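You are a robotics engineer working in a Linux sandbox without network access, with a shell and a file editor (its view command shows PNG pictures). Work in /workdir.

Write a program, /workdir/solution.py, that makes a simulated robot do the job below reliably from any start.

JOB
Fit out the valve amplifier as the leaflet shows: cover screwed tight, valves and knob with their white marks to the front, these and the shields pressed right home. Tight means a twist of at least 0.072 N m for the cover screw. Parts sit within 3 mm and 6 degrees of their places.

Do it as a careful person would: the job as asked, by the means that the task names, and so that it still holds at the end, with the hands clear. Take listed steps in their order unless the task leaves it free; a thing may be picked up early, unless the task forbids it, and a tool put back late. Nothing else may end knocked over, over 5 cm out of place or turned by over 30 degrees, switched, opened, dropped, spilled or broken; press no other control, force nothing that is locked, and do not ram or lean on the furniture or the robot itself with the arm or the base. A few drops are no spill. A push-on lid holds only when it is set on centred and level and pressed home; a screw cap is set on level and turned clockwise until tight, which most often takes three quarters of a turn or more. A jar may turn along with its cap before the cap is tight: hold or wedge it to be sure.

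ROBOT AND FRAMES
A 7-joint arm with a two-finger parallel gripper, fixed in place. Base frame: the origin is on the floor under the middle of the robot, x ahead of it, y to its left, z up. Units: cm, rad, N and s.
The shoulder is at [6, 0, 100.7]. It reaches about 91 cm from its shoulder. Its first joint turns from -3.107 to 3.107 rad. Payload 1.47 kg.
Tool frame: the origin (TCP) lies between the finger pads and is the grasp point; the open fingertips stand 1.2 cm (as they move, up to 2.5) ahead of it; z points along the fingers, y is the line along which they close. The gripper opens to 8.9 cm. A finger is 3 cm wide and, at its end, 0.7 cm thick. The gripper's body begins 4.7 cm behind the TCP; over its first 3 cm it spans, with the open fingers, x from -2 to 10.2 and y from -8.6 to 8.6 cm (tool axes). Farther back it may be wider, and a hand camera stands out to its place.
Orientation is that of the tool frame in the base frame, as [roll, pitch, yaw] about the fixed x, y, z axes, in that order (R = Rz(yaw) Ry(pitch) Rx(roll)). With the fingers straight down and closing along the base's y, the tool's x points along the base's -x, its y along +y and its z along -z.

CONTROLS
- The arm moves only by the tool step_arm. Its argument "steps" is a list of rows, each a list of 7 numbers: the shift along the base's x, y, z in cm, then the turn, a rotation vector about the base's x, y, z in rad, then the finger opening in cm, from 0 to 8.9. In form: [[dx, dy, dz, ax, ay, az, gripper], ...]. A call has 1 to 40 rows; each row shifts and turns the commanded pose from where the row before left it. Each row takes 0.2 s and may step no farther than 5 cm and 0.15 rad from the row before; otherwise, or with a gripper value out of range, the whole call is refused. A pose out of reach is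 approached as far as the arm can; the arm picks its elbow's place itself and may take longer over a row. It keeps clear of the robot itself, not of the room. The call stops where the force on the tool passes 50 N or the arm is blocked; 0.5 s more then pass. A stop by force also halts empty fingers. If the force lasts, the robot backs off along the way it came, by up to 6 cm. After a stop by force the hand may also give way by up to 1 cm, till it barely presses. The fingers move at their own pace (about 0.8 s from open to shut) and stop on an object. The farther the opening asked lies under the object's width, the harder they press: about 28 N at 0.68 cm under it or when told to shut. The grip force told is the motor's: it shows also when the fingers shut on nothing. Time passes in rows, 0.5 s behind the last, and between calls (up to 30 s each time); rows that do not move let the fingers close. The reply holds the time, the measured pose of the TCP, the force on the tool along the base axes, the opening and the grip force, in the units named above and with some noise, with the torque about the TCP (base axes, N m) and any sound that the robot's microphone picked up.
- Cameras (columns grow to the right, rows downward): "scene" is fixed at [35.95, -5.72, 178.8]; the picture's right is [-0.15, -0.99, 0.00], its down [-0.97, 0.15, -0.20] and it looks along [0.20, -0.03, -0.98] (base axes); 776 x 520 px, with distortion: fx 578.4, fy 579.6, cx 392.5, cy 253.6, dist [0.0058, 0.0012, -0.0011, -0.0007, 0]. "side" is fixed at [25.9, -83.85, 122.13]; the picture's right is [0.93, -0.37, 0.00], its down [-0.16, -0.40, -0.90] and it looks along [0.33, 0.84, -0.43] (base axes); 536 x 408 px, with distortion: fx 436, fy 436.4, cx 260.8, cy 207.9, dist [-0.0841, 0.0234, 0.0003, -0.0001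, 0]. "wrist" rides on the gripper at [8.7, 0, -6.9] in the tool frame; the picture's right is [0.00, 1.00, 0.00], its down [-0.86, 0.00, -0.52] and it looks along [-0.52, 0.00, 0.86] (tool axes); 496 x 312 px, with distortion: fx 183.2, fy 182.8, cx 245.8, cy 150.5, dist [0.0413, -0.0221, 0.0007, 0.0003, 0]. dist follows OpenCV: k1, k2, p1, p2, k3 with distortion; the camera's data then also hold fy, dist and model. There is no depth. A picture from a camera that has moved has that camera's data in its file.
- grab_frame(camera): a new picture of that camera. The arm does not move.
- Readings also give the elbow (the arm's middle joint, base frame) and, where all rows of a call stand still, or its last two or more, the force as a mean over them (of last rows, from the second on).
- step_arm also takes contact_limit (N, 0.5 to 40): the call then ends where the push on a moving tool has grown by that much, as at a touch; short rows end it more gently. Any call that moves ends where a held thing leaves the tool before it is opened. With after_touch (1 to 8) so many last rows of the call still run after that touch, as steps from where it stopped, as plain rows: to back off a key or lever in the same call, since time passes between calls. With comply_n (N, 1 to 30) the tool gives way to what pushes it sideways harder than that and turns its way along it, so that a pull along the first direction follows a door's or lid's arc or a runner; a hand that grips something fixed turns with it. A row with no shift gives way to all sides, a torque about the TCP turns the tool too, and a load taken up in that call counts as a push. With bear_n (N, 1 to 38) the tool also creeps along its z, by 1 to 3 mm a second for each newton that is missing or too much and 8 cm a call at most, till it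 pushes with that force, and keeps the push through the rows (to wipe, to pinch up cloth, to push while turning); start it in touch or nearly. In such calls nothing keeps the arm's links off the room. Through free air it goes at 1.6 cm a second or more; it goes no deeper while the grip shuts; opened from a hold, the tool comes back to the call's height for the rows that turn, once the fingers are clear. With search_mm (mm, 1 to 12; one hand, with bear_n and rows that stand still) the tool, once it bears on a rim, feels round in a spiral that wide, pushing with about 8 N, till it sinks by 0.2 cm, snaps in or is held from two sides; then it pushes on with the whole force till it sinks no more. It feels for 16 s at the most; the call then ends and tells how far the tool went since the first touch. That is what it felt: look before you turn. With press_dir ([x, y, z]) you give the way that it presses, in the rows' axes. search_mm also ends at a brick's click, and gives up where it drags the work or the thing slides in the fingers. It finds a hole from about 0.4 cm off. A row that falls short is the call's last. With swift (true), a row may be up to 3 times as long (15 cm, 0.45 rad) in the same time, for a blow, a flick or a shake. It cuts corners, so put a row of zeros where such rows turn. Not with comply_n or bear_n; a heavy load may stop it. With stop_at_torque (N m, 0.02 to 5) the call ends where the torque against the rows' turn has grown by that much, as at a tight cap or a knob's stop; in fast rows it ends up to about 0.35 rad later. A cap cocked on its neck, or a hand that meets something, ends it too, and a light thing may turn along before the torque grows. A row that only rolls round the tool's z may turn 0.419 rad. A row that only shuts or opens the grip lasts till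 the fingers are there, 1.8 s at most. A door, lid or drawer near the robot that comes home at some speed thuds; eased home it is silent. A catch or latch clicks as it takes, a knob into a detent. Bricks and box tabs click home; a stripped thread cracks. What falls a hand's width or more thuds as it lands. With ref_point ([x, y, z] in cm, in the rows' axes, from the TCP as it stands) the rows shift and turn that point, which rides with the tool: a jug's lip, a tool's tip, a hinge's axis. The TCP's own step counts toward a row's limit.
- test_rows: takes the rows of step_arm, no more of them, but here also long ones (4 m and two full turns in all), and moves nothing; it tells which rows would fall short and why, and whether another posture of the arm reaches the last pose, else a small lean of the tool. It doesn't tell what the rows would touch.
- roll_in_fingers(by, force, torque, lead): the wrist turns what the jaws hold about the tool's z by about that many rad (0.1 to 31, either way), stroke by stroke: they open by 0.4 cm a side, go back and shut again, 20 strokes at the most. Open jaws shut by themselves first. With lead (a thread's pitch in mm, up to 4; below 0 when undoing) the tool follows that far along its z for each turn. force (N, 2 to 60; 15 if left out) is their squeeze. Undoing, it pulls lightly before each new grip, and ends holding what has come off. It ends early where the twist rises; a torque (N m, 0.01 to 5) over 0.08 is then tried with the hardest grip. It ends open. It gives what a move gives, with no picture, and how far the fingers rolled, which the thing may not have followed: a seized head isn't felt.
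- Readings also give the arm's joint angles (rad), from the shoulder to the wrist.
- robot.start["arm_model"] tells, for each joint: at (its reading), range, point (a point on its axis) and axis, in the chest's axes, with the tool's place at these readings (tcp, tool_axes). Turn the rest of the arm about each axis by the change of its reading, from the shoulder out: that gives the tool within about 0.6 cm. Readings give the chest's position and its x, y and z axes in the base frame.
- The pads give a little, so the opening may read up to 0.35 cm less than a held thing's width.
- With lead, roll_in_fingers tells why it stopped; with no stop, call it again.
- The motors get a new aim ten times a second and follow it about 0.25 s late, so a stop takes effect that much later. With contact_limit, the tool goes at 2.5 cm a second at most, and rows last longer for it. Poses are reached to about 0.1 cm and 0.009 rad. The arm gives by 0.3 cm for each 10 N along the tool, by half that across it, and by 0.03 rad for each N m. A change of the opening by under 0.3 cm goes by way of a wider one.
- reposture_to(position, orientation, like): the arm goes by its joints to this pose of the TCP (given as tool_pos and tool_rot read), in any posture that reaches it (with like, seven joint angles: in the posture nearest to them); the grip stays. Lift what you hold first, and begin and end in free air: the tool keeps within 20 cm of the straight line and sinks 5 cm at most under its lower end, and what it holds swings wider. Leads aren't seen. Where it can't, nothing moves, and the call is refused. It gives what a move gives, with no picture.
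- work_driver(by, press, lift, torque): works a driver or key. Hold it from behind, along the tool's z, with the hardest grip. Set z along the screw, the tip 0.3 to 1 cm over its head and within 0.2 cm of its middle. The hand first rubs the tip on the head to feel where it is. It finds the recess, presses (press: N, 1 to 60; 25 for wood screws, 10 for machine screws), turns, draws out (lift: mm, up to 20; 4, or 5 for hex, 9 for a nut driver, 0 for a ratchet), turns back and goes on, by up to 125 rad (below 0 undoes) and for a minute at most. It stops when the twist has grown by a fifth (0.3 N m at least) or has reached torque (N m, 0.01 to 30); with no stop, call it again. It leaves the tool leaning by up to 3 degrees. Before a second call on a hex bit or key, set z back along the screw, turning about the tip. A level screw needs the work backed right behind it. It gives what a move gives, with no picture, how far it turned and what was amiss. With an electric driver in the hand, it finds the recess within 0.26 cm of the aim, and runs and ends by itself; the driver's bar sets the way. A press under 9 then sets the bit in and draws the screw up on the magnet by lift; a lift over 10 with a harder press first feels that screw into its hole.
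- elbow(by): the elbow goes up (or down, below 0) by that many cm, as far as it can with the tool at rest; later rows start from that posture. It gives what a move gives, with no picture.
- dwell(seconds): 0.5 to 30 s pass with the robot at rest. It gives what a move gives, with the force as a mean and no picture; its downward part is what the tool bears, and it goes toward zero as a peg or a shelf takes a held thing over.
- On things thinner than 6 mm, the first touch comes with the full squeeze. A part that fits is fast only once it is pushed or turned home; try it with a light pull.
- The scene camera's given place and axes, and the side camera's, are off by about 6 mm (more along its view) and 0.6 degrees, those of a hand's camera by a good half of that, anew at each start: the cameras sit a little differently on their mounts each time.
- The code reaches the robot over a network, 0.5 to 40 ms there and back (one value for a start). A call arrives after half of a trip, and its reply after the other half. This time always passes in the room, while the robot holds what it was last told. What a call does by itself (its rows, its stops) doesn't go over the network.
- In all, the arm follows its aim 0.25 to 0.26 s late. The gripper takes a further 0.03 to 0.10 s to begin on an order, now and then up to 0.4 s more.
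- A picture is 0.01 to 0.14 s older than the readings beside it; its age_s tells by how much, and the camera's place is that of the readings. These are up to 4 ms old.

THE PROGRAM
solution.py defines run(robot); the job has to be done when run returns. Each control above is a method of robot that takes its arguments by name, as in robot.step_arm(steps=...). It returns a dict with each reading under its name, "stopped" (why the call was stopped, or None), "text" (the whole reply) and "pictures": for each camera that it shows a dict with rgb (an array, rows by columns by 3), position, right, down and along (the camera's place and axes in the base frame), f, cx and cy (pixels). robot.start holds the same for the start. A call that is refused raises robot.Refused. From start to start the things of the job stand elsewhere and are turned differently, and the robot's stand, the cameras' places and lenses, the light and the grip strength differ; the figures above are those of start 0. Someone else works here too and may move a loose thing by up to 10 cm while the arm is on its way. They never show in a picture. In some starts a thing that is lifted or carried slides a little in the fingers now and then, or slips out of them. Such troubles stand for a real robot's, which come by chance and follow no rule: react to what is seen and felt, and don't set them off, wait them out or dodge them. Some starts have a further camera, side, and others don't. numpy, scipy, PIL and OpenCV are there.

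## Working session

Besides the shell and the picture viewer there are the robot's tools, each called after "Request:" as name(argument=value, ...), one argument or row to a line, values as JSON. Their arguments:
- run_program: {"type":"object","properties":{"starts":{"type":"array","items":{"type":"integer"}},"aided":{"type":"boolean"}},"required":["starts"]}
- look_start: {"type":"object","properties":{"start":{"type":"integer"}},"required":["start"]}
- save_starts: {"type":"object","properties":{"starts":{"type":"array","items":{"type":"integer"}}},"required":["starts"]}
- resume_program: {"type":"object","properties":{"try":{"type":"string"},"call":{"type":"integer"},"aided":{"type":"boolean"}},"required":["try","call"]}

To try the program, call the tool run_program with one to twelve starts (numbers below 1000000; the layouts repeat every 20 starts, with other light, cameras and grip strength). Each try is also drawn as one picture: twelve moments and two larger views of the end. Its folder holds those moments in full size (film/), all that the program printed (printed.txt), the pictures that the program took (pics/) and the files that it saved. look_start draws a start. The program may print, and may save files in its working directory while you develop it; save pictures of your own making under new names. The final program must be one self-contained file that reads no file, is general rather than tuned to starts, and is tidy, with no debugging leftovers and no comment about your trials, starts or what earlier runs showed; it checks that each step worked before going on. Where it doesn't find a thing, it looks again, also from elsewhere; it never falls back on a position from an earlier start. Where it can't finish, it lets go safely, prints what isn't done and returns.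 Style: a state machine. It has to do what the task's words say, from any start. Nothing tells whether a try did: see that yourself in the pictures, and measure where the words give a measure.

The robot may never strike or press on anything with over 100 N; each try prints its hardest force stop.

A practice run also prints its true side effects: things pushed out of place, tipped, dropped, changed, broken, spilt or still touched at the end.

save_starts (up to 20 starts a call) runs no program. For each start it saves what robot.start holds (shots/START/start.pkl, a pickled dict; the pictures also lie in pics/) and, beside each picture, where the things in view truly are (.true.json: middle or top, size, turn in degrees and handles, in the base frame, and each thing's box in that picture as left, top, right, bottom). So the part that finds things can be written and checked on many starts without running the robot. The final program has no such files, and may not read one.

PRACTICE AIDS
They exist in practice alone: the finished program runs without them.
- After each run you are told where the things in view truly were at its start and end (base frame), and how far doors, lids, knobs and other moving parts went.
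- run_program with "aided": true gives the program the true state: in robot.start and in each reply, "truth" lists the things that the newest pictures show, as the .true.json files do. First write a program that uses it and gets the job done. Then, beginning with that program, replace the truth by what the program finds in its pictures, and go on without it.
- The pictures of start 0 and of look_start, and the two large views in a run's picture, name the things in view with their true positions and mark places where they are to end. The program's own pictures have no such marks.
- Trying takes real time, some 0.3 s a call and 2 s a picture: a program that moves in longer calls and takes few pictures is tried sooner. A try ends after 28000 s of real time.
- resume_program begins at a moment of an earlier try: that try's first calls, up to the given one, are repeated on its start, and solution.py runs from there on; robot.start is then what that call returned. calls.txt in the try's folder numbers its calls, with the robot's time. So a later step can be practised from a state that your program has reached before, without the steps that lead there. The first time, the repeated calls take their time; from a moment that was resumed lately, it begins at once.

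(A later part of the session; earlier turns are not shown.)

Request:
run_program(
  starts=[3,6,7,10,12,14,19,100,108,111,122,133],
  aided=true,
)

```text
start 3: the program ran to its end; ended at 747 s after 499 calls; force stops 0; side effects: none; picture: runs/038_start3/film.png
truly, at the start (base frame, cm): amplifier chassis middle [53.8, -3.0, 78.5], turned -90.0 degrees; transformer cover middle [53.9, -26.8, 75.6], turned -83.0 degrees; cover screw middle [62.2, -30.3, 75.6], turned -143.0 degrees; cover screw middle [64.4, -33.2, 75.6], turned -143.0 degrees; volume knob middle [65.4, -23.4, 73.9], turned -55.0 degrees; rectifier valve middle [69.3, 20.9, 79.5], turned -128.0 degrees; driver valve middle [55.7, 24.4, 78.6], turned 172.0 degrees; driver valve middle [61.6, 18.6, 78.6], turned -113.0 degrees; power valve middle [63.4, 26.7, 80.4], turned 157.0 degrees; power valve middle [71.0, 29.0, 80.4], turned -148.0 degrees; valve shield middle [43.3, -25.2, 77.1], turned -178.0 degrees; valve shield middle [47.5, -37.1, 77.1], turned -165.0 degrees; electric cross screwdriver middle [73.3, -24.4, 88.9], turned -102.0 degrees; way bar (green end pushed in: it drives in; red: o middle [72.9, -24.3, 83.8], slid to 0.5 (shut -0.5, open 0.5); electric cross screwdriver shaft middle [73.4, -24.4, 78.5], turned to -0.0 degrees (shut 0.0, open 360.0); cover screw block middle [63.3, -31.8, 74.2], turned -53.0 degrees
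truly, at the end (base frame, cm): amplifier chassis middle [53.8, -3.0, 78.5], turned -90.0 degrees; transformer cover middle [60.3, -3.1, 81.4], turned -90.0 degrees; cover screw middle [60.4, 0.9, 83.4], turned 162.0 degrees; cover screw middle [60.4, -6.9, 83.4], turned 167.0 degrees; volume knob middle [47.2, -3.0, 79.9], turned -87.0 degrees; rectifier valve middle [53.6, -3.0, 82.9], turned 180.0 degrees; driver valve middle [47.8, 3.8, 81.9], turned 180.0 degrees; driver valve middle [47.8, -9.8, 81.8], turned 180.0 degrees; power valve middle [53.4, -14.8, 83.8], turned 180.0 degrees; power valve middle [53.4, 8.8, 83.7], turned 180.0 degrees; valve shield middle [47.8, 3.8, 82.9], turned -148.0 degrees; valve shield middle [47.8, -9.8, 82.9], turned -150.0 degrees; cross screwdriver middle [45.0, 41.0, 74.5], turned -90.0 degrees; woofer screw middle [52.3, 38.1, 75.6], turned 180.0 degrees; woofer screw middle [52.3, 41.7, 75.6], turned 180.0 degrees; electric cross screwdriver middle [62.7, 43.5, 88.9], turned -90.0 degrees
truly, parts that move: way bar (green end pushed in: it drives in; red: o slides from -5 (shut) to 5 (open) mm: 5 at the start, 5 to 5 on the way, 5 at the end; electric cross screwdriver shaft turns from 0 (shut) to 360 (open) degrees: -0 at the start, -4526.5 to -0 on the way, -0 at the end
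carry: the arm was stopped on its way: stopped in row 7: the held thing left the tool; the commanded pose is now the mea
recover: the shield is not in the fingers
The amplifier is fitted out.

start 6: the program ran to its end; ended at 689 s after 451 calls; force stops 0; side effects: none; picture: runs/038_start6/film.png
truly, at the start (base frame, cm): amplifier chassis middle [43.8, -13.0, 78.5], turned -90.0 degrees; transformer cover middle [45.8, -41.2, 75.6], turned -89.0 degrees; cover screw middle [58.2, -42.0, 75.6], turned -163.0 degrees; cover screw middle [59.2, -45.4, 75.6], turned -163.0 degrees; volume knob middle [48.2, -31.8, 73.9], turned -14.0 degrees; rectifier valve middle [55.8, 9.2, 79.5], turned -146.0 degrees; driver valve middle [44.0, 16.7, 78.6], turned 154.0 degrees; driver valve middle [47.8, 9.4, 78.6], turned -131.0 degrees; power valve middle [51.9, 16.5, 80.4], turned 139.0 degrees; power valve middle [59.9, 16.2, 80.4], turned -166.0 degrees; valve shield middle [37.6, -32.9, 77.1], turned -167.0 degrees; valve shield middle [35.2, -44.7, 77.1], turned 155.0 degrees; electric cross screwdriver middle [52.7, 33.5, 88.9], turned -90.0 degrees; way bar (green end pushed in: it drives in; red: o middle [52.2, 33.5, 83.8], slid to 0.5 (shut -0.5, open 0.5); woofer screw middle [42.3, 28.1, 75.6], turned 180.0 degrees; valve rack middle [51.9, 12.9, 74.3], turned -91.0 degrees
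truly, at the end (base frame, cm): amplifier chassis middle [43.8, -13.0, 78.5], turned -90.0 degrees; transformer cover middle [50.4, -13.1, 81.4], turned -90.0 degrees; cover screw middle [50.4, -16.9, 83.4], turned -172.0 degrees; cover screw middle [50.4, -9.1, 83.4], turned 146.0 degrees; volume knob middle [37.2, -13.0, 79.9], turned -92.0 degrees; rectifier valve middle [43.6, -13.0, 82.8], turned 180.0 degrees; driver valve middle [37.8, -19.8, 81.9], turned 180.0 degrees; driver valve middle [37.8, -6.2, 81.9], turned 180.0 degrees; power valve middle [43.4, -24.8, 83.8], turned 180.0 degrees; power valve middle [43.3, -1.2, 83.7], turned 180.0 degrees; valve shield middle [37.8, -6.2, 82.9], turned -131.0 degrees; valve shield middle [37.8, -19.8, 82.9], turned -160.0 degrees; electric cross screwdriver middle [52.7, 33.5, 88.9], turned -90.0 degrees; woofer screw middle [42.3, 28.1, 75.6], turned 180.0 degrees; way bar (green end pushed in: it drives in; red: o middle [52.2, 33.5, 83.8], slid to 0.5 (shut -0.5, open 0.5); cross screwdriver middle [35.0, 31.0, 74.5], turned -90.0 degrees
truly, parts that move: way bar (green end pushed in: it drives in; red: o slides from -5 (shut) to 5 (open) mm: 5 at the start, 5 to 5 on the way, 5 at the end; electric cross screwdriver shaft turns from 0 (shut) to 360 (open) degrees: -0 at the start, -4634.4 to -0 on the way, -0 at the end
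The amplifier is fitted out.

start 7: the program ran to its end; ended at 997 s after 726 calls; force stops 0; side effects: none; picture: runs/038_start7/film.png
truly, at the start (base frame, cm): amplifier chassis middle [65.7, -2.4, 78.5], turned -80.0 degrees; transformer cover middle [65.5, -32.1, 75.6], turned -107.0 degrees; cover screw middle [73.7, -29.8, 75.6], turned -176.0 degrees; cover screw middle [73.9, -33.4, 75.6], turned -176.0 degrees; volume knob middle [66.2, -22.7, 73.9], turned -55.0 degrees; rectifier valve middle [69.4, 18.7, 79.5], turned -147.0 degrees; driver valve middle [57.6, 26.2, 78.6], turned 153.0 degrees; driver valve middle [61.4, 18.9, 78.6], turned -132.0 degrees; power valve middle [65.6, 26.0, 80.4], turned 138.0 degrees; power valve middle [73.6, 25.7, 80.4], turned -167.0 degrees; valve shield middle [56.5, -26.0, 77.1], turned 180.0 degrees; valve shield middle [55.9, -33.5, 77.1], turned 152.0 degrees; cross screwdriver middle [55.0, 41.0, 74.5], turned -90.0 degrees; woofer screw middle [62.3, 38.1, 75.6], turned 180.0 degrees; woofer screw middle [62.3, 41.7, 75.6], turned 180.0 degrees; woofer screw block middle [62.3, 43.5, 74.2], turned -90.0 degrees
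truly, at the end (base frame, cm): amplifier chassis middle [65.7, -2.4, 78.5], turned -80.0 degrees; transformer cover middle [72.2, -1.3, 81.4], turned -80.0 degrees; cover screw middle [72.9, -5.1, 83.4], turned -173.0 degrees; cover screw middle [71.5, 2.6, 83.4], turned 116.0 degrees; volume knob middle [59.2, -3.6, 79.9], turned -78.0 degrees; rectifier valve middle [65.5, -2.5, 82.8], turned -170.0 degrees; driver valve middle [61.0, -10.2, 81.9], turned -170.0 degrees; driver valve middle [58.6, 3.2, 81.9], turned -170.0 degrees; power valve middle [67.4, -14.1, 83.7], turned -170.0 degrees; power valve middle [63.1, 9.2, 83.7], turned -170.0 degrees; valve shield middle [58.6, 3.2, 82.9], turned -156.0 degrees; valve shield middle [61.0, -10.2, 82.9], turned -168.0 degrees
truly, parts that move: way bar (green end pushed in: it drives in; red: o slides from -5 (shut) to 5 (open) mm: 5 at the start, 5 to 5 on the way, 5 at the end; electric cross screwdriver shaft turns from 0 (shut) to 360 (open) degrees: -0 at the start, -4513.1 to -0 on the way, -0 at the end
press_in: the left power valve does not go in
press_in: the left power valve does not go in
The amplifier is fitted out.

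start 10: the program ran to its end; ended at 726 s after 475 calls; force stops 0; side effects: none; picture: runs/038_start10/film.png
truly, at the start (base frame, cm): amplifier chassis middle [63.8, -8.0, 78.5], turned -90.0 degrees; transformer cover middle [64.4, -31.6, 75.6], turned 88.0 degrees; cover screw middle [64.0, -40.8, 75.6], turned 175.0 degrees; cover screw middle [63.7, -44.4, 75.6], turned 175.0 degrees; volume knob middle [71.4, -32.1, 73.9], turned -8.0 degrees; rectifier valve middle [73.9, 13.9, 79.5], turned -166.0 degrees; driver valve middle [65.3, 25.0, 78.6], turned 134.0 degrees; driver valve middle [66.4, 16.8, 78.6], turned -151.0 degrees; power valve middle [72.7, 22.1, 80.4], turned 119.0 degrees; power valve middle [80.2, 19.2, 80.4], turned 174.0 degrees; valve shield middle [54.9, -30.7, 77.1], turned 170.0 degrees; valve shield middle [55.6, -38.3, 77.1], turned -141.0 degrees; cross screwdriver middle [55.0, 36.0, 74.5], turned -90.0 degrees
truly, at the end (base frame, cm): amplifier chassis middle [63.8, -8.0, 78.5], turned -90.0 degrees; transformer cover middle [70.4, -8.0, 81.4], turned 89.0 degrees; cover screw middle [70.4, -11.9, 83.4], turned 120.0 degrees; cover screw middle [70.4, -4.1, 83.4], turned 136.0 degrees; volume knob middle [57.2, -8.0, 79.9], turned -93.0 degrees; rectifier valve middle [63.6, -8.0, 82.8], turned 180.0 degrees; driver valve middle [57.8, -14.8, 81.9], turned 180.0 degrees; driver valve middle [57.8, -1.2, 81.8], turned 180.0 degrees; power valve middle [63.4, -19.8, 83.7], turned 180.0 degrees; power valve middle [63.3, 3.7, 83.7], turned 180.0 degrees; valve shield middle [57.8, -14.8, 82.9], turned -175.0 degrees; valve shield middle [57.8, -1.2, 82.9], turned -102.0 degrees
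truly, parts that move: way bar (green end pushed in: it drives in; red: o slides from -5 (shut) to 5 (open) mm: 5 at the start, 5 to 5 on the way, 5 at the end; electric cross screwdriver shaft turns from 0 (shut) to 360 (open) degrees: -0 at the start, -4507.8 to -0 on the way, -0 at the end
put_back: the stand is not in sight
The amplifier is fitted out.

start 12: the program ran to its end; ended at 708 s after 476 calls; force stops 0; side effects: none; picture: runs/038_start12/film.png
truly, at the start (base frame, cm): amplifier chassis middle [58.8, -8.0, 78.5], turned -90.0 degrees; transformer cover middle [59.8, -31.0, 75.6], turned -84.0 degrees; volume knob middle [69.8, -28.4, 73.9], turned -50.0 degrees; rectifier valve middle [61.0, 13.0, 79.5], turned -150.0 degrees; driver valve middle [49.6, 21.1, 78.6], turned 150.0 degrees; driver valve middle [53.0, 13.6, 78.6], turned -135.0 degrees; power valve middle [57.6, 20.4, 80.4], turned 135.0 degrees; power valve middle [65.5, 19.8, 80.4], turned -170.0 degrees; valve shield middle [50.4, -27.3, 77.1], turned 166.0 degrees; valve shield middle [51.4, -34.5, 77.1], turned 162.0 degrees; cover screw block middle [59.7, -41.8, 74.2], turned -108.0 degrees; electric cross screwdriver middle [78.1, -37.8, 88.9], turned -92.0 degrees; way bar (green end pushed in: it drives in; red: o middle [77.7, -37.8, 83.8], slid to 0.5 (shut -0.5, open 0.5)
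truly, at the end (base frame, cm): amplifier chassis middle [58.8, -8.0, 78.5], turned -90.0 degrees; transformer cover middle [65.5, -8.0, 81.4], turned -90.0 degrees; volume knob middle [52.2, -8.0, 79.9], turned -89.0 degrees; rectifier valve middle [58.6, -8.0, 82.9], turned 180.0 degrees; driver valve middle [52.7, -14.8, 81.9], turned 180.0 degrees; driver valve middle [52.8, -1.2, 81.8], turned 180.0 degrees; power valve middle [58.3, -19.8, 83.7], turned 180.0 degrees; power valve middle [58.3, 3.8, 83.7], turned 180.0 degrees; valve shield middle [52.8, -1.2, 82.9], turned -125.0 degrees; valve shield middle [52.8, -14.8, 82.9], turned -174.0 degrees; cross screwdriver middle [50.0, 36.0, 74.5], turned -90.0 degrees; valve rack middle [57.3, 16.9, 74.3], turned -95.0 degrees; woofer screw middle [57.3, 33.1, 75.6], turned 180.0 degrees; woofer screw middle [57.3, 36.7, 75.6], turned 180.0 degrees
truly, parts that move: way bar (green end pushed in: it drives in; red: o slides from -5 (shut) to 5 (open) mm: 5 at the start, 5 to 5 on the way, 5 at the end; electric cross screwdriver shaft turns from 0 (shut) to 360 (open) degrees: -0 at the start, -4583.7 to -0 on the way, -0 at the end
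The amplifier is fitted out.

start 14: the program ran to its end; ended at 828 s after 570 calls; force stops 0; side effects: none; picture: runs/038_start14/film.png
truly, at the start (base frame, cm): amplifier chassis middle [53.8, -8.0, 78.5], turned -90.0 degrees; transformer cover middle [55.4, -37.5, 75.6], turned -77.0 degrees; cover screw middle [63.7, -37.9, 75.6], turned -177.0 degrees; cover screw middle [63.9, -41.5, 75.6], turned -177.0 degrees; volume knob middle [55.0, -27.9, 73.9], turned 160.0 degrees; rectifier valve middle [67.0, 13.4, 79.5], turned -151.0 degrees; driver valve middle [55.8, 21.8, 78.6], turned 149.0 degrees; driver valve middle [59.0, 14.2, 78.6], turned -136.0 degrees; power valve middle [63.8, 21.0, 80.4], turned 134.0 degrees; power valve middle [71.7, 20.1, 80.4], turned -171.0 degrees; valve shield middle [47.3, -27.4, 77.1], turned 180.0 degrees; valve shield middle [47.6, -40.1, 77.1], turned 172.0 degrees; electric cross screwdriver middle [62.7, 38.5, 88.9], turned -90.0 degrees; way bar (green end pushed in: it drives in; red: o middle [62.2, 38.5, 83.8], slid to 0.5 (shut -0.5, open 0.5); cross screwdriver middle [45.0, 36.0, 74.5], turned -90.0 degrees; woofer screw block middle [52.3, 38.5, 74.2], turned -90.0 degrees
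truly, at the end (base frame, cm): amplifier chassis middle [53.8, -8.0, 78.5], turned -90.0 degrees; transformer cover middle [60.5, -8.1, 81.4], turned -90.0 degrees; cover screw middle [60.4, -11.9, 83.4], turned 154.0 degrees; cover screw middle [60.4, -4.1, 83.4], turned 165.0 degrees; volume knob middle [47.2, -8.0, 79.9], turned -89.0 degrees; rectifier valve middle [53.6, -8.0, 82.9], turned 180.0 degrees; driver valve middle [47.8, -14.8, 82.0], turned 180.0 degrees; driver valve middle [47.8, -1.2, 81.9], turned 180.0 degrees; power valve middle [53.3, -19.8, 83.7], turned 180.0 degrees; power valve middle [53.4, 3.8, 83.7], turned 180.0 degrees; valve shield middle [47.8, -1.2, 82.9], turned -110.0 degrees; valve shield middle [47.8, -14.8, 82.9], turned -163.0 degrees
truly, parts that move: way bar (green end pushed in: it drives in; red: o slides from -5 (shut) to 5 (open) mm: 5 at the start, 5 to 5 on the way, 5 at the end; electric cross screwdriver shaft turns from 0 (shut) to 360 (open) degrees: -0 at the start, -4567.8 to -0 on the way, -0 at the end
press_in: the left driver valve does not go in
The amplifier is fitted out.

start 19: the program ran to its end; ended at 713 s after 453 calls; force stops 0; side effects: none; picture: runs/038_start19/film.png
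truly, at the start (base frame, cm): amplifier chassis middle [48.8, 2.0, 78.5], turned -90.0 degrees; transformer cover middle [50.3, -21.5, 75.6], turned -99.0 degrees; cover screw middle [57.7, -27.5, 75.6], turned -180.0 degrees; cover screw middle [57.7, -31.1, 75.6], turned -180.0 degrees; volume knob middle [57.6, -19.9, 73.9], turned -49.0 degrees; rectifier valve middle [55.1, 23.9, 79.5], turned -142.0 degrees; driver valve middle [42.8, 30.5, 78.6], turned 158.0 degrees; driver valve middle [47.2, 23.5, 78.6], turned -127.0 degrees; power valve middle [50.8, 30.9, 80.4], turned 143.0 degrees; power valve middle [58.8, 31.2, 80.4], turned -162.0 degrees; valve shield middle [40.9, -20.1, 77.1], turned 160.0 degrees; valve shield middle [42.7, -31.2, 77.1], turned 63.0 degrees; valve rack middle [51.0, 27.3, 74.3], turned -87.0 degrees; woofer screw middle [47.3, 43.1, 75.6], turned 180.0 degrees; electric cross screwdriver middle [57.7, 48.5, 88.9], turned -90.0 degrees
truly, at the end (base frame, cm): amplifier chassis middle [48.8, 2.0, 78.5], turned -90.0 degrees; transformer cover middle [55.4, 1.9, 81.4], turned 90.0 degrees; volume knob middle [42.2, 2.0, 79.9], turned -91.0 degrees; rectifier valve middle [48.6, 2.0, 82.9], turned 180.0 degrees; driver valve middle [42.8, -4.8, 81.9], turned 180.0 degrees; driver valve middle [42.7, 8.8, 81.9], turned 180.0 degrees; power valve middle [48.4, -9.8, 83.7], turned 180.0 degrees; power valve middle [48.4, 13.8, 83.8], turned 180.0 degrees; valve shield middle [42.8, 8.8, 82.9], turned -155.0 degrees; valve shield middle [42.8, -4.8, 82.9], turned 104.0 degrees; valve rack middle [51.0, 27.3, 74.3], turned -87.0 degrees; cross screwdriver middle [40.0, 46.0, 74.5], turned -90.0 degrees; woofer screw middle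 [47.3, 43.1, 75.6], turned 180.0 degrees; woofer screw middle [47.3, 46.7, 75.6], turned 180.0 degrees; electric cross screwdriver middle [57.7, 48.5, 88.9], turned -90.0 degrees
truly, parts that move: way bar (green end pushed in: it drives in; red: o slides from -5 (shut) to 5 (open) mm: 5 at the start, 5 to 5 on the way, 5 at the end; electric cross screwdriver shaft turns from 0 (shut) to 360 (open) degrees: -0 at the start, -4490.5 to -0 on the way, -0 at the end
The amplifier is fitted out.

start 100: the program ran to its end; ended at 218 s after 114 calls; force stops 0; side effects: none; picture: runs/038_start100/film.png
truly, at the start (base frame, cm): amplifier chassis middle [53.8, -8.0, 78.5], turned -90.0 degrees; transformer cover middle [52.6, -36.4, 75.6], turned -88.0 degrees; cover screw middle [62.7, -36.8, 75.6], turned 164.0 degrees; cover screw middle [61.7, -40.3, 75.6], turned 164.0 degrees; volume knob middle [52.9, -27.6, 73.9], turned -50.0 degrees; rectifier valve middle [65.8, 16.9, 79.5], turned -141.0 degrees; driver valve middle [53.3, 23.3, 78.6], turned 159.0 degrees; driver valve middle [57.8, 16.4, 78.6], turned -126.0 degrees; power valve middle [61.3, 23.8, 80.4], turned 144.0 degrees; power valve middle [69.3, 24.4, 80.4], turned -161.0 degrees; valve shield middle [44.2, -31.1, 77.1], turned 180.0 degrees; valve shield middle [45.7, -41.5, 77.1], turned 179.0 degrees; electric cross screwdriver middle [72.3, -36.2, 88.9], turned -113.0 degrees; way bar (green end pushed in: it drives in; red: o middle [71.9, -36.0, 83.8], slid to 0.5 (shut -0.5, open 0.5); cover screw block middle [62.2, -38.6, 74.2], turned -106.0 degrees
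truly, at the end (base frame, cm): amplifier chassis middle [53.8, -8.0, 78.5], turned -90.0 degrees; transformer cover middle [60.4, -8.0, 81.4], turned -90.0 degrees; cover screw middle [60.4, -11.9, 83.9], turned -172.0 degrees; cover screw middle [56.3, -37.2, 73.3], turned -103.0 degrees; volume knob middle [52.9, -27.2, 73.9], turned -53.0 degrees; rectifier valve middle [65.8, 16.9, 79.5], turned -141.0 degrees; driver valve middle [53.3, 23.3, 78.6], turned 159.0 degrees; driver valve middle [57.8, 16.4, 78.6], turned -126.0 degrees; power valve middle [61.3, 23.8, 80.4], turned 144.0 degrees; power valve middle [69.3, 24.4, 80.4], turned -161.0 degrees; valve shield middle [43.6, -31.2, 77.1], turned -178.0 degrees; valve shield middle [45.7, -41.5, 77.1], turned 179.0 degrees; cross screwdriver middle [45.0, 36.0, 74.5], turned -90.0 degrees; electric cross screwdriver middle [62.7, 38.5, 88.9], turned -90.0 degrees; woofer screw middle [52.3, 40.3, 75.6], turned 180.0 degrees; woofer screw block middle [52.3, 38.5, 74.2], turned -90.0 degrees
truly, parts that move: way bar (green end pushed in: it drives in; red: o slides from -5 (shut) to 5 (open) mm: 5 at the start, 5 to 5 on the way, 5 at the end; electric cross screwdriver shaft turns from 0 (shut) to 360 (open) degrees: -0 at the start, -0 to -0 on the way, -0 at the end
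locate: no screw is found
locate: no screw is found
locate: no screw is found
locate: no screw is found
locate: no screw is found
Not done: fit the left screw, tighten the right screw, tighten the left screw, put back the screwdriver, fit the knob, f

start 108: the program ran to its end; ended at 729 s after 468 calls; force stops 0; side effects: none; picture: runs/038_start108/film.png
truly, at the start (base frame, cm): amplifier chassis middle [63.8, -3.0, 78.5], turned -90.0 degrees; transformer cover middle [64.4, -29.2, 75.6], turned -95.0 degrees; cover screw middle [71.5, -34.3, 75.6], turned 175.0 degrees; cover screw middle [71.1, -37.9, 75.6], turned 175.0 degrees; volume knob middle [73.9, -22.5, 73.9], turned -22.0 degrees; rectifier valve middle [68.1, 18.7, 79.5], turned -147.0 degrees; driver valve middle [56.3, 26.2, 78.6], turned 153.0 degrees; driver valve middle [60.1, 18.9, 78.6], turned -132.0 degrees; power valve middle [64.3, 26.0, 80.4], turned 138.0 degrees; power valve middle [72.3, 25.7, 80.4], turned -167.0 degrees; valve shield middle [56.3, -23.1, 77.1], turned 174.0 degrees; valve shield middle [55.5, -33.8, 77.1], turned 164.0 degrees; cross screwdriver middle [55.0, 41.0, 74.5], turned -90.0 degrees
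truly, at the end (base frame, cm): amplifier chassis middle [63.8, -3.0, 78.5], turned -90.0 degrees; transformer cover middle [70.3, -3.0, 81.4], turned -90.0 degrees; cover screw middle [70.4, -6.9, 83.4], turned 119.0 degrees; cover screw middle [70.4, 0.9, 83.4], turned 125.0 degrees; volume knob middle [57.2, -3.0, 79.9], turned -89.0 degrees; rectifier valve middle [63.6, -3.0, 82.9], turned 180.0 degrees; driver valve middle [57.7, -9.8, 81.9], turned 180.0 degrees; driver valve middle [57.7, 3.8, 81.9], turned 180.0 degrees; power valve middle [63.4, -14.8, 83.8], turned 180.0 degrees; power valve middle [63.4, 8.7, 83.8], turned 180.0 degrees; valve shield middle [57.8, 3.8, 82.9], turned -147.0 degrees; valve shield middle [57.8, -9.8, 82.9], turned -180.0 degrees
truly, parts that move: way bar (green end pushed in: it drives in; red: o slides from -5 (shut) to 5 (open) mm: 5 at the start, 5 to 5 on the way, 5 at the end; electric cross screwdriver shaft turns from 0 (shut) to 360 (open) degrees: -0 at the start, -4593.5 to -0 on the way, -0 at the end
carry: the arm was stopped on its way: stopped in row 10: the held thing left the tool; the commanded pose is now the me
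recover: the cover is not in the fingers
The amplifier is fitted out.

start 111: the program ran to its end; ended at 686 s after 464 calls; force stops 0; side effects: none; picture: runs/038_start111/film.png
truly, at the start (base frame, cm): amplifier chassis middle [60.4, 1.2, 78.5], turned 90.0 degrees; transformer cover middle [58.5, -21.6, 75.6], turned -95.0 degrees; volume knob middle [67.0, -18.3, 73.9], turned 5.0 degrees; rectifier valve middle [75.2, 22.9, 79.5], turned -137.0 degrees; driver valve middle [62.3, 28.3, 78.6], turned 163.0 degrees; driver valve middle [67.3, 21.7, 78.6], turned -122.0 degrees; power valve middle [70.2, 29.5, 80.4], turned 148.0 degrees; power valve middle [78.1, 30.6, 80.4], turned -157.0 degrees; valve shield middle [49.0, -19.3, 77.1], turned 163.0 degrees; valve shield middle [48.8, -28.3, 77.1], turned 168.0 degrees; electric cross screwdriver middle [81.9, -18.0, 88.9], turned -82.0 degrees; way bar (green end pushed in: it drives in; red: o middle [81.4, -18.1, 83.8], slid to 0.5 (shut -0.5, open 0.5); cover screw block middle [68.0, -27.8, 74.2], turned -98.0 degrees; cross screwdriver middle [81.7, 2.9, 74.5], turned -95.0 degrees; blue screwdriver block middle [82.0, -18.0, 76.5], turned -82.0 degrees; valve rack middle [70.7, 25.9, 74.3], turned -82.0 degrees
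truly, at the end (base frame, cm): amplifier chassis middle [60.4, 1.2, 78.5], turned 90.0 degrees; transformer cover middle [53.9, 1.2, 81.4], turned 90.0 degrees; cover screw middle [53.8, -2.7, 83.4], turned 118.0 degrees; volume knob middle [67.0, 1.1, 79.9], turned 89.0 degrees; rectifier valve middle [60.6, 1.1, 82.8], turned 0.0 degrees; driver valve middle [66.4, 8.0, 81.8], turned 0.0 degrees; driver valve middle [66.3, -5.6, 81.8], turned 0.0 degrees; power valve middle [60.8, 13.0, 83.8], turned 0.0 degrees; power valve middle [60.8, -10.6, 83.7], turned 0.0 degrees; valve shield middle [66.4, -5.6, 82.9], turned -136.0 degrees; valve shield middle [66.4, 8.0, 82.9], turned -163.0 degrees
truly, parts that move: way bar (green end pushed in: it drives in; red: o slides from -5 (shut) to 5 (open) mm: 5 at the start, 5 to 5 on the way, 5 at the end; electric cross screwdriver shaft turns from 0 (shut) to 360 (open) degrees: -0 at the start, -4509.9 to -0 on the way, -0 at the end
The amplifier is fitted out.

start 122: the program ran to its end; ended at 754 s after 488 calls; force stops 0; side effects: none; picture: runs/038_start122/film.png
truly, at the start (base frame, cm): amplifier chassis middle [63.8, 7.0, 78.5], turned -90.0 degrees; transformer cover middle [65.7, -20.1, 75.6], turned -88.0 degrees; cover screw middle [74.9, -19.0, 75.6], turned -180.0 degrees; cover screw middle [74.9, -22.6, 75.6], turned -180.0 degrees; volume knob middle [82.0, -7.8, 73.9], turned -10.0 degrees; rectifier valve middle [67.1, 27.9, 79.5], turned -137.0 degrees; driver valve middle [54.2, 33.4, 78.6], turned 163.0 degrees; driver valve middle [59.1, 26.9, 78.6], turned -122.0 degrees; power valve middle [62.1, 34.5, 80.4], turned 148.0 degrees; power valve middle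 [70.0, 35.6, 80.4], turned -157.0 degrees; valve shield middle [56.0, -14.8, 77.1], turned 48.0 degrees; valve shield middle [54.3, -25.4, 77.1], turned -154.0 degrees; electric cross screwdriver middle [83.5, -17.8, 88.9], turned -86.0 degrees; cover screw block middle [74.9, -20.8, 74.2], turned -90.0 degrees; way bar (green end pushed in: it drives in; red: o middle [83.0, -17.8, 83.8], slid to 0.5 (shut -0.5, open 0.5)
truly, at the end (base frame, cm): amplifier chassis middle [63.8, 7.0, 78.5], turned -90.0 degrees; transformer cover middle [70.4, 7.0, 81.4], turned 90.0 degrees; cover screw middle [70.4, 3.1, 83.4], turned -87.0 degrees; cover screw middle [70.4, 10.9, 83.4], turned 144.0 degrees; volume knob middle [57.2, 7.0, 79.9], turned -90.0 degrees; rectifier valve middle [63.6, 7.0, 82.9], turned 180.0 degrees; driver valve middle [57.7, 0.2, 81.9], turned 180.0 degrees; driver valve middle [57.8, 13.8, 81.9], turned 180.0 degrees; power valve middle [63.3, -4.8, 83.8], turned 180.0 degrees; power valve middle [63.4, 18.7, 83.8], turned 180.0 degrees; valve shield middle [57.8, 13.8, 82.9], turned 83.0 degrees; valve shield middle [57.8, 0.2, 82.9], turned -124.0 degrees
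truly, parts that move: way bar (green end pushed in: it drives in; red: o slides from -5 (shut) to 5 (open) mm: 5 at the start, 5 to 5 on the way, 5 at the end; electric cross screwdriver shaft turns from 0 (shut) to 360 (open) degrees: -0 at the start, -4832.7 to -0 on the way, -0 at the end
The amplifier is fitted out.

start 133: the program ran to its end; ended at 735 s after 493 calls; force stops 0; side effects: none; picture: runs/038_start133/film.png
truly, at the start (base frame, cm): amplifier chassis middle [32.4, -29.6, 78.5], turned -135.0 degrees; transformer cover middle [14.2, -51.5, 75.6], turned -132.0 degrees; cover screw middle [19.4, -57.1, 75.6], turned 143.0 degrees; cover screw middle [17.2, -60.0, 75.6], turned 143.0 degrees; volume knob middle [25.9, -50.6, 73.9], turned -27.0 degrees; rectifier valve middle [49.7, -18.7, 79.5], turned 170.0 degrees; driver valve middle [46.2, -5.2, 78.6], turned 110.0 degrees; driver valve middle [44.0, -13.1, 78.6], turned -175.0 degrees; power valve middle [51.9, -10.8, 80.4], turned 95.0 degrees; power valve middle [57.6, -16.4, 80.4], turned 150.0 degrees; valve shield middle [12.8, -36.6, 77.1], turned 139.0 degrees; valve shield middle [6.8, -44.3, 77.1], turned 123.0 degrees; valve rack middle [49.4, -13.3, 74.3], turned -135.0 degrees; electric cross screwdriver middle [71.6, -3.0, 88.9], turned -135.0 degrees; way bar (green end pushed in: it drives in; red: o middle [71.2, -2.6, 83.8], slid to 0.5 (shut -0.5, open 0.5); cross screwdriver middle [57.3, 7.8, 74.5], turned -135.0 degrees
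truly, at the end (base frame, cm): amplifier chassis middle [32.4, -29.6, 78.5], turned -135.0 degrees; transformer cover middle [37.1, -34.2, 81.4], turned -135.0 degrees; cover screw middle [39.8, -31.5, 83.4], turned 137.0 degrees; cover screw middle [34.3, -37.0, 83.4], turned 124.0 degrees; volume knob middle [27.7, -24.9, 79.9], turned -133.0 degrees; rectifier valve middle [32.3, -29.4, 82.9], turned 135.0 degrees; driver valve middle [23.3, -30.1, 81.9], turned 135.0 degrees; driver valve middle [32.9, -20.5, 81.9], turned 135.0 degrees; power valve middle [23.8, -37.6, 83.7], turned 135.0 degrees; power valve middle [40.4, -20.9, 83.8], turned 135.0 degrees; valve shield middle [33.0, -20.5, 82.9], turned -121.0 degrees; valve shield middle [23.3, -30.1, 82.9], turned 153.0 degrees; valve rack middle [49.4, -13.3, 74.3], turned -135.0 degrees; woofer screw middle [60.4, 0.6, 75.6], turned 135.0 degrees; cross screwdriver middle [57.3, 7.8, 74.5], turned -135.0 degrees; electric cross screwdriver middle [71.6, -3.0, 88.9], turned -135.0 degrees
truly, parts that move: way bar (green end pushed in: it drives in; red: o slides from -5 (shut) to 5 (open) mm: 5 at the start, 5 to 5 on the way, 5 at the end; electric cross screwdriver shaft turns from 0 (shut) to 360 (open) degrees: -0 at the start, -4505.9 to -0 on the way, -0 at the end
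approach: the cover no longer stands as it did
The amplifier is fitted out.
```

```bash
cd /workdir; grep -v "^      #.* foot" runs/038_start100/trace.txt | cut -c1-190 | head -60
```

```text
#0 t=0.0 survey cover
    [('stand', [71.0, -36.7], 0.6), ('other stand', [61.6, 37.7], 0.64), ('rack', [60.4, 19.5], np.float64(0.69)), ('cover', [51.0, -36.7], 0.68), ('shield', [42.8, -31.4], 0.78), ('shield',
#2 t=2.4 calibrate cover
   mount [0.352, 0.141, -0.241, -0.005, 0.002, 0.0]
    chassis [53.78 -8.03 73.  ] s=1.00 err [-0.02 -0.03  0.  ] yaw -0.2 tilt 0
    [('stand', [72.4, -36.3], 0.6), ('other stand', [62.7, 38.3], 0.63), ('rack', [61.6, 20.1], np.float64(0.69)), ('cover', [52.4, -36.4], 0.68), ('shield', [44.1, -31.1], 0.77), ('shield',
#8 t=21.0 sweep cover
    [('stand', [72.4, -36.3], 0.6), ('other stand', [62.7, 38.3], 0.63), ('rack', [61.6, 20.1], np.float64(0.69)), ('cover', [52.4, -36.4], 0.68), ('shield', [44.1, -31.1], 0.77), ('shield',
#8 t=21.0 locate cover
    cover [ 52.51 -36.44  73.  ] s=0.80 err [-0.09 -0.04  0.  ] yaw -0.4 tilt 0
   hold [0.  0.  4.2] lean 0.0 spin -180.0
#10 t=33.8 approach cover
    cover [ 52.57 -36.39  73.  ] s=0.83 err [-0.03  0.01  0.  ] yaw -0.3 tilt 0
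#12 t=40.9 grasp cover
   hold [0.09 0.   4.24] lean 0.0 spin -180.0
#18 t=49.1 carry cover
      #19 step_arm {} t=51.3 p=[55.82, -30.0, 90.17] F=[0.9, 1.4, 1.1] gap=4.57 gf=0.1 ['stopped in row 9: the held thing left the tool; the commanded pose is now the measured one']
carry: the arm was stopped on its way: stopped in row 9: the held thing left the tool; the commanded pose is now the measured one
#19 t=51.3 recover cover
recover: the cover is not in the fingers
#19 t=51.3 recover cover
#21 t=53.1 survey cover
    [('stand', [72.4, -36.3], 0.6), ('other stand', [62.7, 38.3], 0.63), ('rack', [61.6, 20.1], np.float64(0.68)), ('cover', [49.4, -34.4], 0.61), ('shield', [43.7, -31.1], 0.73), ('shield',
#23 t=59.4 sweep cover
    [('stand', [72.4, -36.3], 0.6), ('other stand', [62.7, 38.3], 0.63), ('rack', [61.6, 20.1], np.float64(0.68)), ('cover', [49.4, -34.4], 0.61), ('shield', [43.7, -31.1], 0.73), ('shield',
#23 t=59.4 locate cover
    cover [ 49.68 -33.64  73.  ] s=0.68 err [-0.62 -0.04 -0.8 ] yaw 1.0 tilt 21
   hold [-1.   0.   4.2] lean 0.0 spin -180.0
#25 t=72.0 approach cover
    cover [ 49.47 -33.5   73.  ] s=0.59 err [-0.83  0.1  -0.8 ] yaw 0.8 tilt 21
#27 t=74.9 grasp cover
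   hold [-1.07  0.    4.26] lean 0.0 spin -180.0
#33 t=83.1 carry cover
carry: there is no clear way
#33 t=83.1 recover cover
#36 t=93.1 carry cover
   hold [-0.74 -0.    4.24] lean 0.2 spin -180.0
   in hand cover [60.39 -8.11 85.78] s=0.00 err [-0.01 -0.01  0.08] yaw -0.1 tilt 0
   fit chassis [53.75 -7.98 73.  ] s=0.74 err [-0.05  0.02  0.  ] yaw -0.3 tilt 0
#38 t=99.6 set_down cover
#48 t=113.1 release cover
#50 t=115.5 check cover
   RESULT cover [60.38 -8.05 78.8 ] s=0.00 err [-0.02  0.05  0.  ] yaw -0.2 tilt 0
#51 t=115.5 locate right screw
    screw [ 61.66 -40.3   74.6 ] s=0.69 err [-0.04 -0.    0.  ] yaw 0.0 tilt 0
   hold [0. 0. 4.] lean 0.0 spin 10.0
#54 t=120.2 approach right screw
    screw [ 61.72 -40.21  74.6 ] s=0.68 err [0.02 0.09 0.  ] yaw 0.0 tilt 0
#56 t=123.1 grasp right screw
   hold [-0.06 -0.    3.95] lean 0.0 spin 10.0
#62 t=130.0 carry right screw
      #63 step_arm {} t=131.9 p=[59.43, -33.77, 80.96] F=[0.3, -0.7, 0.4] gap=0.02 gf=22.9 ['stopped in row 8: the held thing left the tool; the commanded pose is now the measured one']
carry: the arm was stopped on its way: stopped in row 8: the held thing left the tool; the commanded pose is now the measured one
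#63 t=131.9 recover right screw
recover: the screw is not in the fingers
#63 t=131.9 recover right screw
#65 t=135.2 survey right screw
    [('stand', [72.4, -36.3], 0.6), ('other stand', [62.7, 38.3], 0.63), ('rack', [61.6, 20.1], np.float64(0.69)), ('shield', [45.7, -41.4], 0.81), ('shield', [43.8, -31.2], 0.71), ('block',
#67 t=138.7 sweep right screw
    [('stand', [72.4, -36.3], 0.6), ('other stand', [62.7, 38.3], 0.63), ('rack', [61.6, 20.1], np.float64(0.69)), ('shield', [45.7, -41.4], 0.81), ('shield', [43.8, -31.2], 0.71), ('block',
```

View /workdir/runs/038_start100/film.png

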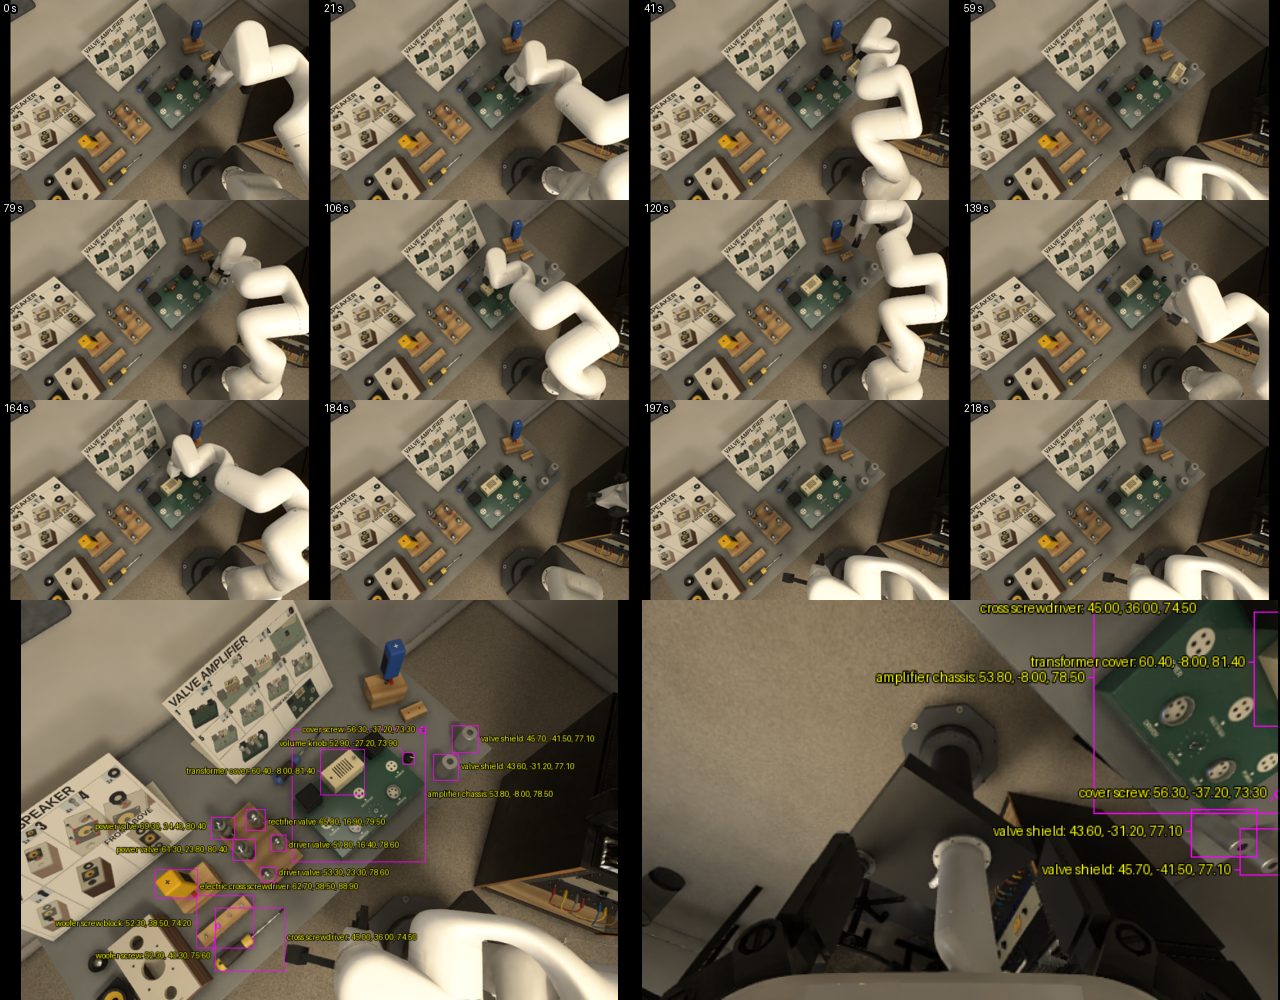

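```bash
cd /workdir; cat dev/pk.py | head -30; python3 dev/pk.py 038_start7 038_start14 | cut -c1-420; grep -v "^      #.* foot" runs/038_start7/trace.txt | awk '/locate left power/{f=1} f' | cut -c1-150 | head -40
```

```text
# pk.py RUN... : one line per peck of press_in / press_top
import sys,re
for run in sys.argv[1:]:
    cur=None; out=''
    def flush():
        global cur,out
        if cur: out+=f" [{cur['x']:+.2f},{cur['y']:+.2f} z{cur['z']:.2f} F{cur['F']:.0f}{' SNAP' if cur['snap'] else ''}]"
        cur=None
    st=''
    for l in open(f'/workdir/runs/{run}/trace.txt'):
        m=re.match(r'#\d+ t=\S+ (\w+) (.*)',l)
        if m:
            flush(); st=m.group(1)
            if out: print('     ',out); out=''
            if st in('press_in','press_top'): print(run[4:],l.split()[0],st,m.group(2),'|',last if st=='press_in' else '')
        elif 'in hand' in l: last=re.sub(' +',' ',l[l.index('err'):].strip())
        elif st in('press_in','press_top'):
            m=re.match(r'\s+#\d+ foot \[(.*?)\] (\w+) \[(.*?)\]',l)
            if m:
                p=[float(v) for v in m.group(1).split()]; F=float(m.group(3).split(',')[2])
                if m.group(2)=='line' and cur and cur['n']: flush()
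                if cur is None: cur=dict(x=p[0],y=p[1],z=p[2],F=0,snap=False,n=0)
                if m.group(2)=='line': cur.update(x=p[0],y=p[1])
                else: cur['n']+=1
                cur['z']=min(cur['z'],p[2]); cur['F']=max(cur['F'],F); cur['snap']|='snap' in l
start7 #129 press_in knob | err [-0. -0.06 -0.04] yaw -0.8 tilt 0
       [-0.08,-0.02 z0.21 F3 SNAP]
start7 #167 press_in rectifier | err [-0.09 -0.15 0.21] yaw 0.9 tilt 1
       [+0.13,-0.06 z-1.20 F12 SNAP]
start7 #210 press_in right driver valve | err [-0.03 0.01 0.11] yaw 1.2 tilt 0
       [-0.01,-0.05 z-1.32 F12 SNAP]
start7 #257 press_in left driver valve | err [0. 0. 0.08] yaw 0.9 tilt 1
       [-0.00,+0.01 z-1.31 F12 SNAP]
start7 #299 press_in right shield | err [-0.04 -0.02 0.04] yaw 0.0 tilt 0
       [-0.01,-0.00 z0.11 F3 SNAP]
start7 #330 press_in left shield | err [-0. 0. 0.01] yaw 0.0 tilt 0
       [-0.06,+0.01 z0.11 F5 SNAP]
start7 #369 press_in right power valve | err [0.03 0.01 0.03] yaw -0.3 tilt 0
       [+0.04,-0.09 z-1.45 F12 SNAP]
start7 #420 press_in left power valve | err [-0.05 0.07 -0.04] yaw 7.3 tilt 2
       [-0.01,-0.06 z-0.05 F10] [-0.11,-0.09 z-0.06 F10] [-0.28,+0.09 z-0.07 F10] [-0.19,-0.17 z-0.07 F10] [+0.19,-0.03 z-0.05 F11] [-0.19,-0.09 z-0.07 F10] [-0.32,-0.06 z-0.05 F10] [+0.18,-0.18 z-0.07 F10]
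start7 #552 press_in left power valve | err [ 0.05 0.02 -0.08] yaw 5.1 tilt 2
       [+0.05,+0.01 z-0.03 F10] [-0.14,-0.05 z-0.18 F10] [-0.08,+0.07 z-0.17 F10] [-0.05,-0.09 z-0.18 F10] [-0.06,+0.01 z-0.08 F10] [+0.22,+0.08 z-0.04 F10] [+0.25,+0.07 z-0.04 F10] [-0.13,-0.19 z-0.06 F10]
start7 #688 press_in left power valve | err [0.02 0.06 0.01] yaw 3.3 tilt 1
       [+0.00,+0.07 z-1.40 F12 SNAP]
start14 #133 press_in knob | err [-0.01 0.02 0.02] yaw -1.6 tilt 0
       [+0.09,+0.03 z0.34 F4 SNAP]
start14 #168 press_in rectifier | err [-0. -0.08 0.1 ] yaw 0.4 tilt 0
       [-0.02,+0.04 z-1.29 F13 SNAP]
start14 #208 press_in right driver valve | err [-0.01 0.04 -0.09] yaw -1.1 tilt 0
       [+0.02,+0.01 z-1.45 F13 SNAP]
start14 #255 press_in left driver valve | err [ 0.01 -0.04 -0.03] yaw 0.7 tilt 0
       [+0.11,+0.05 z-0.15 F11] [-0.02,-0.05 z-0.18 F11] [-0.09,-0.08 z-0.18 F11] [-0.13,+0.01 z-0.17 F11] [+0.28,-0.03 z-0.03 F10] [-0.20,-0.18 z-0.17 F12] [-0.08,-0.10 z-0.16 F11] [-0.17,-0.07 z-0.18 F11]
start14 #384 press_in left driver valve | err [ 0.07 0.02 -0.07] yaw 0.3 tilt 1
       [-0.01,-0.04 z-1.50 F12 SNAP]
start14 #428 press_in right shield | err [-0.02 -0.03 -0.04] yaw 0.0 tilt 0
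       [-0.03,-0.05 z0.02 F4 SNAP]
start14 #461 press_in left shield | err [-0.06 0.03 -0.02] yaw 0.0 tilt 0
       [+0.00,-0.11 z0.03 F3 SNAP]
start14 #497 press_in right power valve | err [-0.06 -0.03 -0.01] yaw -0.3 tilt 0
       [+0.11,-0.03 z-1.44 F12 SNAP]
start14 #538 press_in left power valve | err [-0.08 0.02 0.05] yaw 1.2 tilt 0
       [-0.01,-0.00 z-1.45 F12 SNAP]
#401 t=626.2 locate left power valve
    power [73.52 25.71 74.08] s=0.67 err [-0.08  0.01  0.03] yaw 0.7 tilt 0
   hold [1.12 0.   9.13] lean -7.0 spin -30.0
#405 t=638.1 approach left power valve
    power [73.56 25.75 74.08] s=0.70 err [-0.04  0.05  0.03] yaw 1.9 tilt 0
#408 t=649.7 grasp left power valve
   hold [1.02 0.   9.07] lean -7.0 spin -30.0
#414 t=657.9 carry left power valve
   hold [ 1.23  0.   10.88] lean -6.9 spin -19.6
   in hand power [63.25  9.17 80.71] s=0.00 err [-0.05  0.07 -0.04] yaw 7.3 tilt 2
   fit chassis [65.67 -2.45 72.98] s=0.00 err [-0.03 -0.05 -0.02] yaw 0.3 tilt 0
#420 t=664.9 press_in left power valve
press_in: the left power valve does not go in
#547 t=799.8 recover left power valve
#550 t=803.8 carry left power valve
   hold [ 1.66  0.   10.77] lean -9.8 spin -21.4
   in hand power [63.05  9.02 80.77] s=0.00 err [ 0.05  0.02 -0.08] yaw 5.1 tilt 2
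   fit chassis [65.67 -2.45 72.98] s=0.00 err [-0.03 -0.05 -0.02] yaw 0.3 tilt 0
#552 t=806.3 press_in left power valve
press_in: the left power valve does not go in
#683 t=946.7 recover left power valve
#686 t=950.7 carry left power valve
   hold [ 1.73  0.   10.71] lean -10.1 spin -24.0
   in hand power [63.12  9.06 80.66] s=0.00 err [0.02 0.06 0.01] yaw 3.3 tilt 1
   fit chassis [65.67 -2.45 72.98] s=0.00 err [-0.03 -0.05 -0.02] yaw 0.3 tilt 0
#688 t=953.0 press_in left power valve
#721 t=989.3 release left power valve
#723 t=992.5 check left power valve
   RESULT power [63.15  9.09 77.28] s=0.00 err [ 0.05 -0.11 -0.07] yaw 0.3 tilt 1
#724 t=992.5 finish 
The amplifier is fitted out.
```

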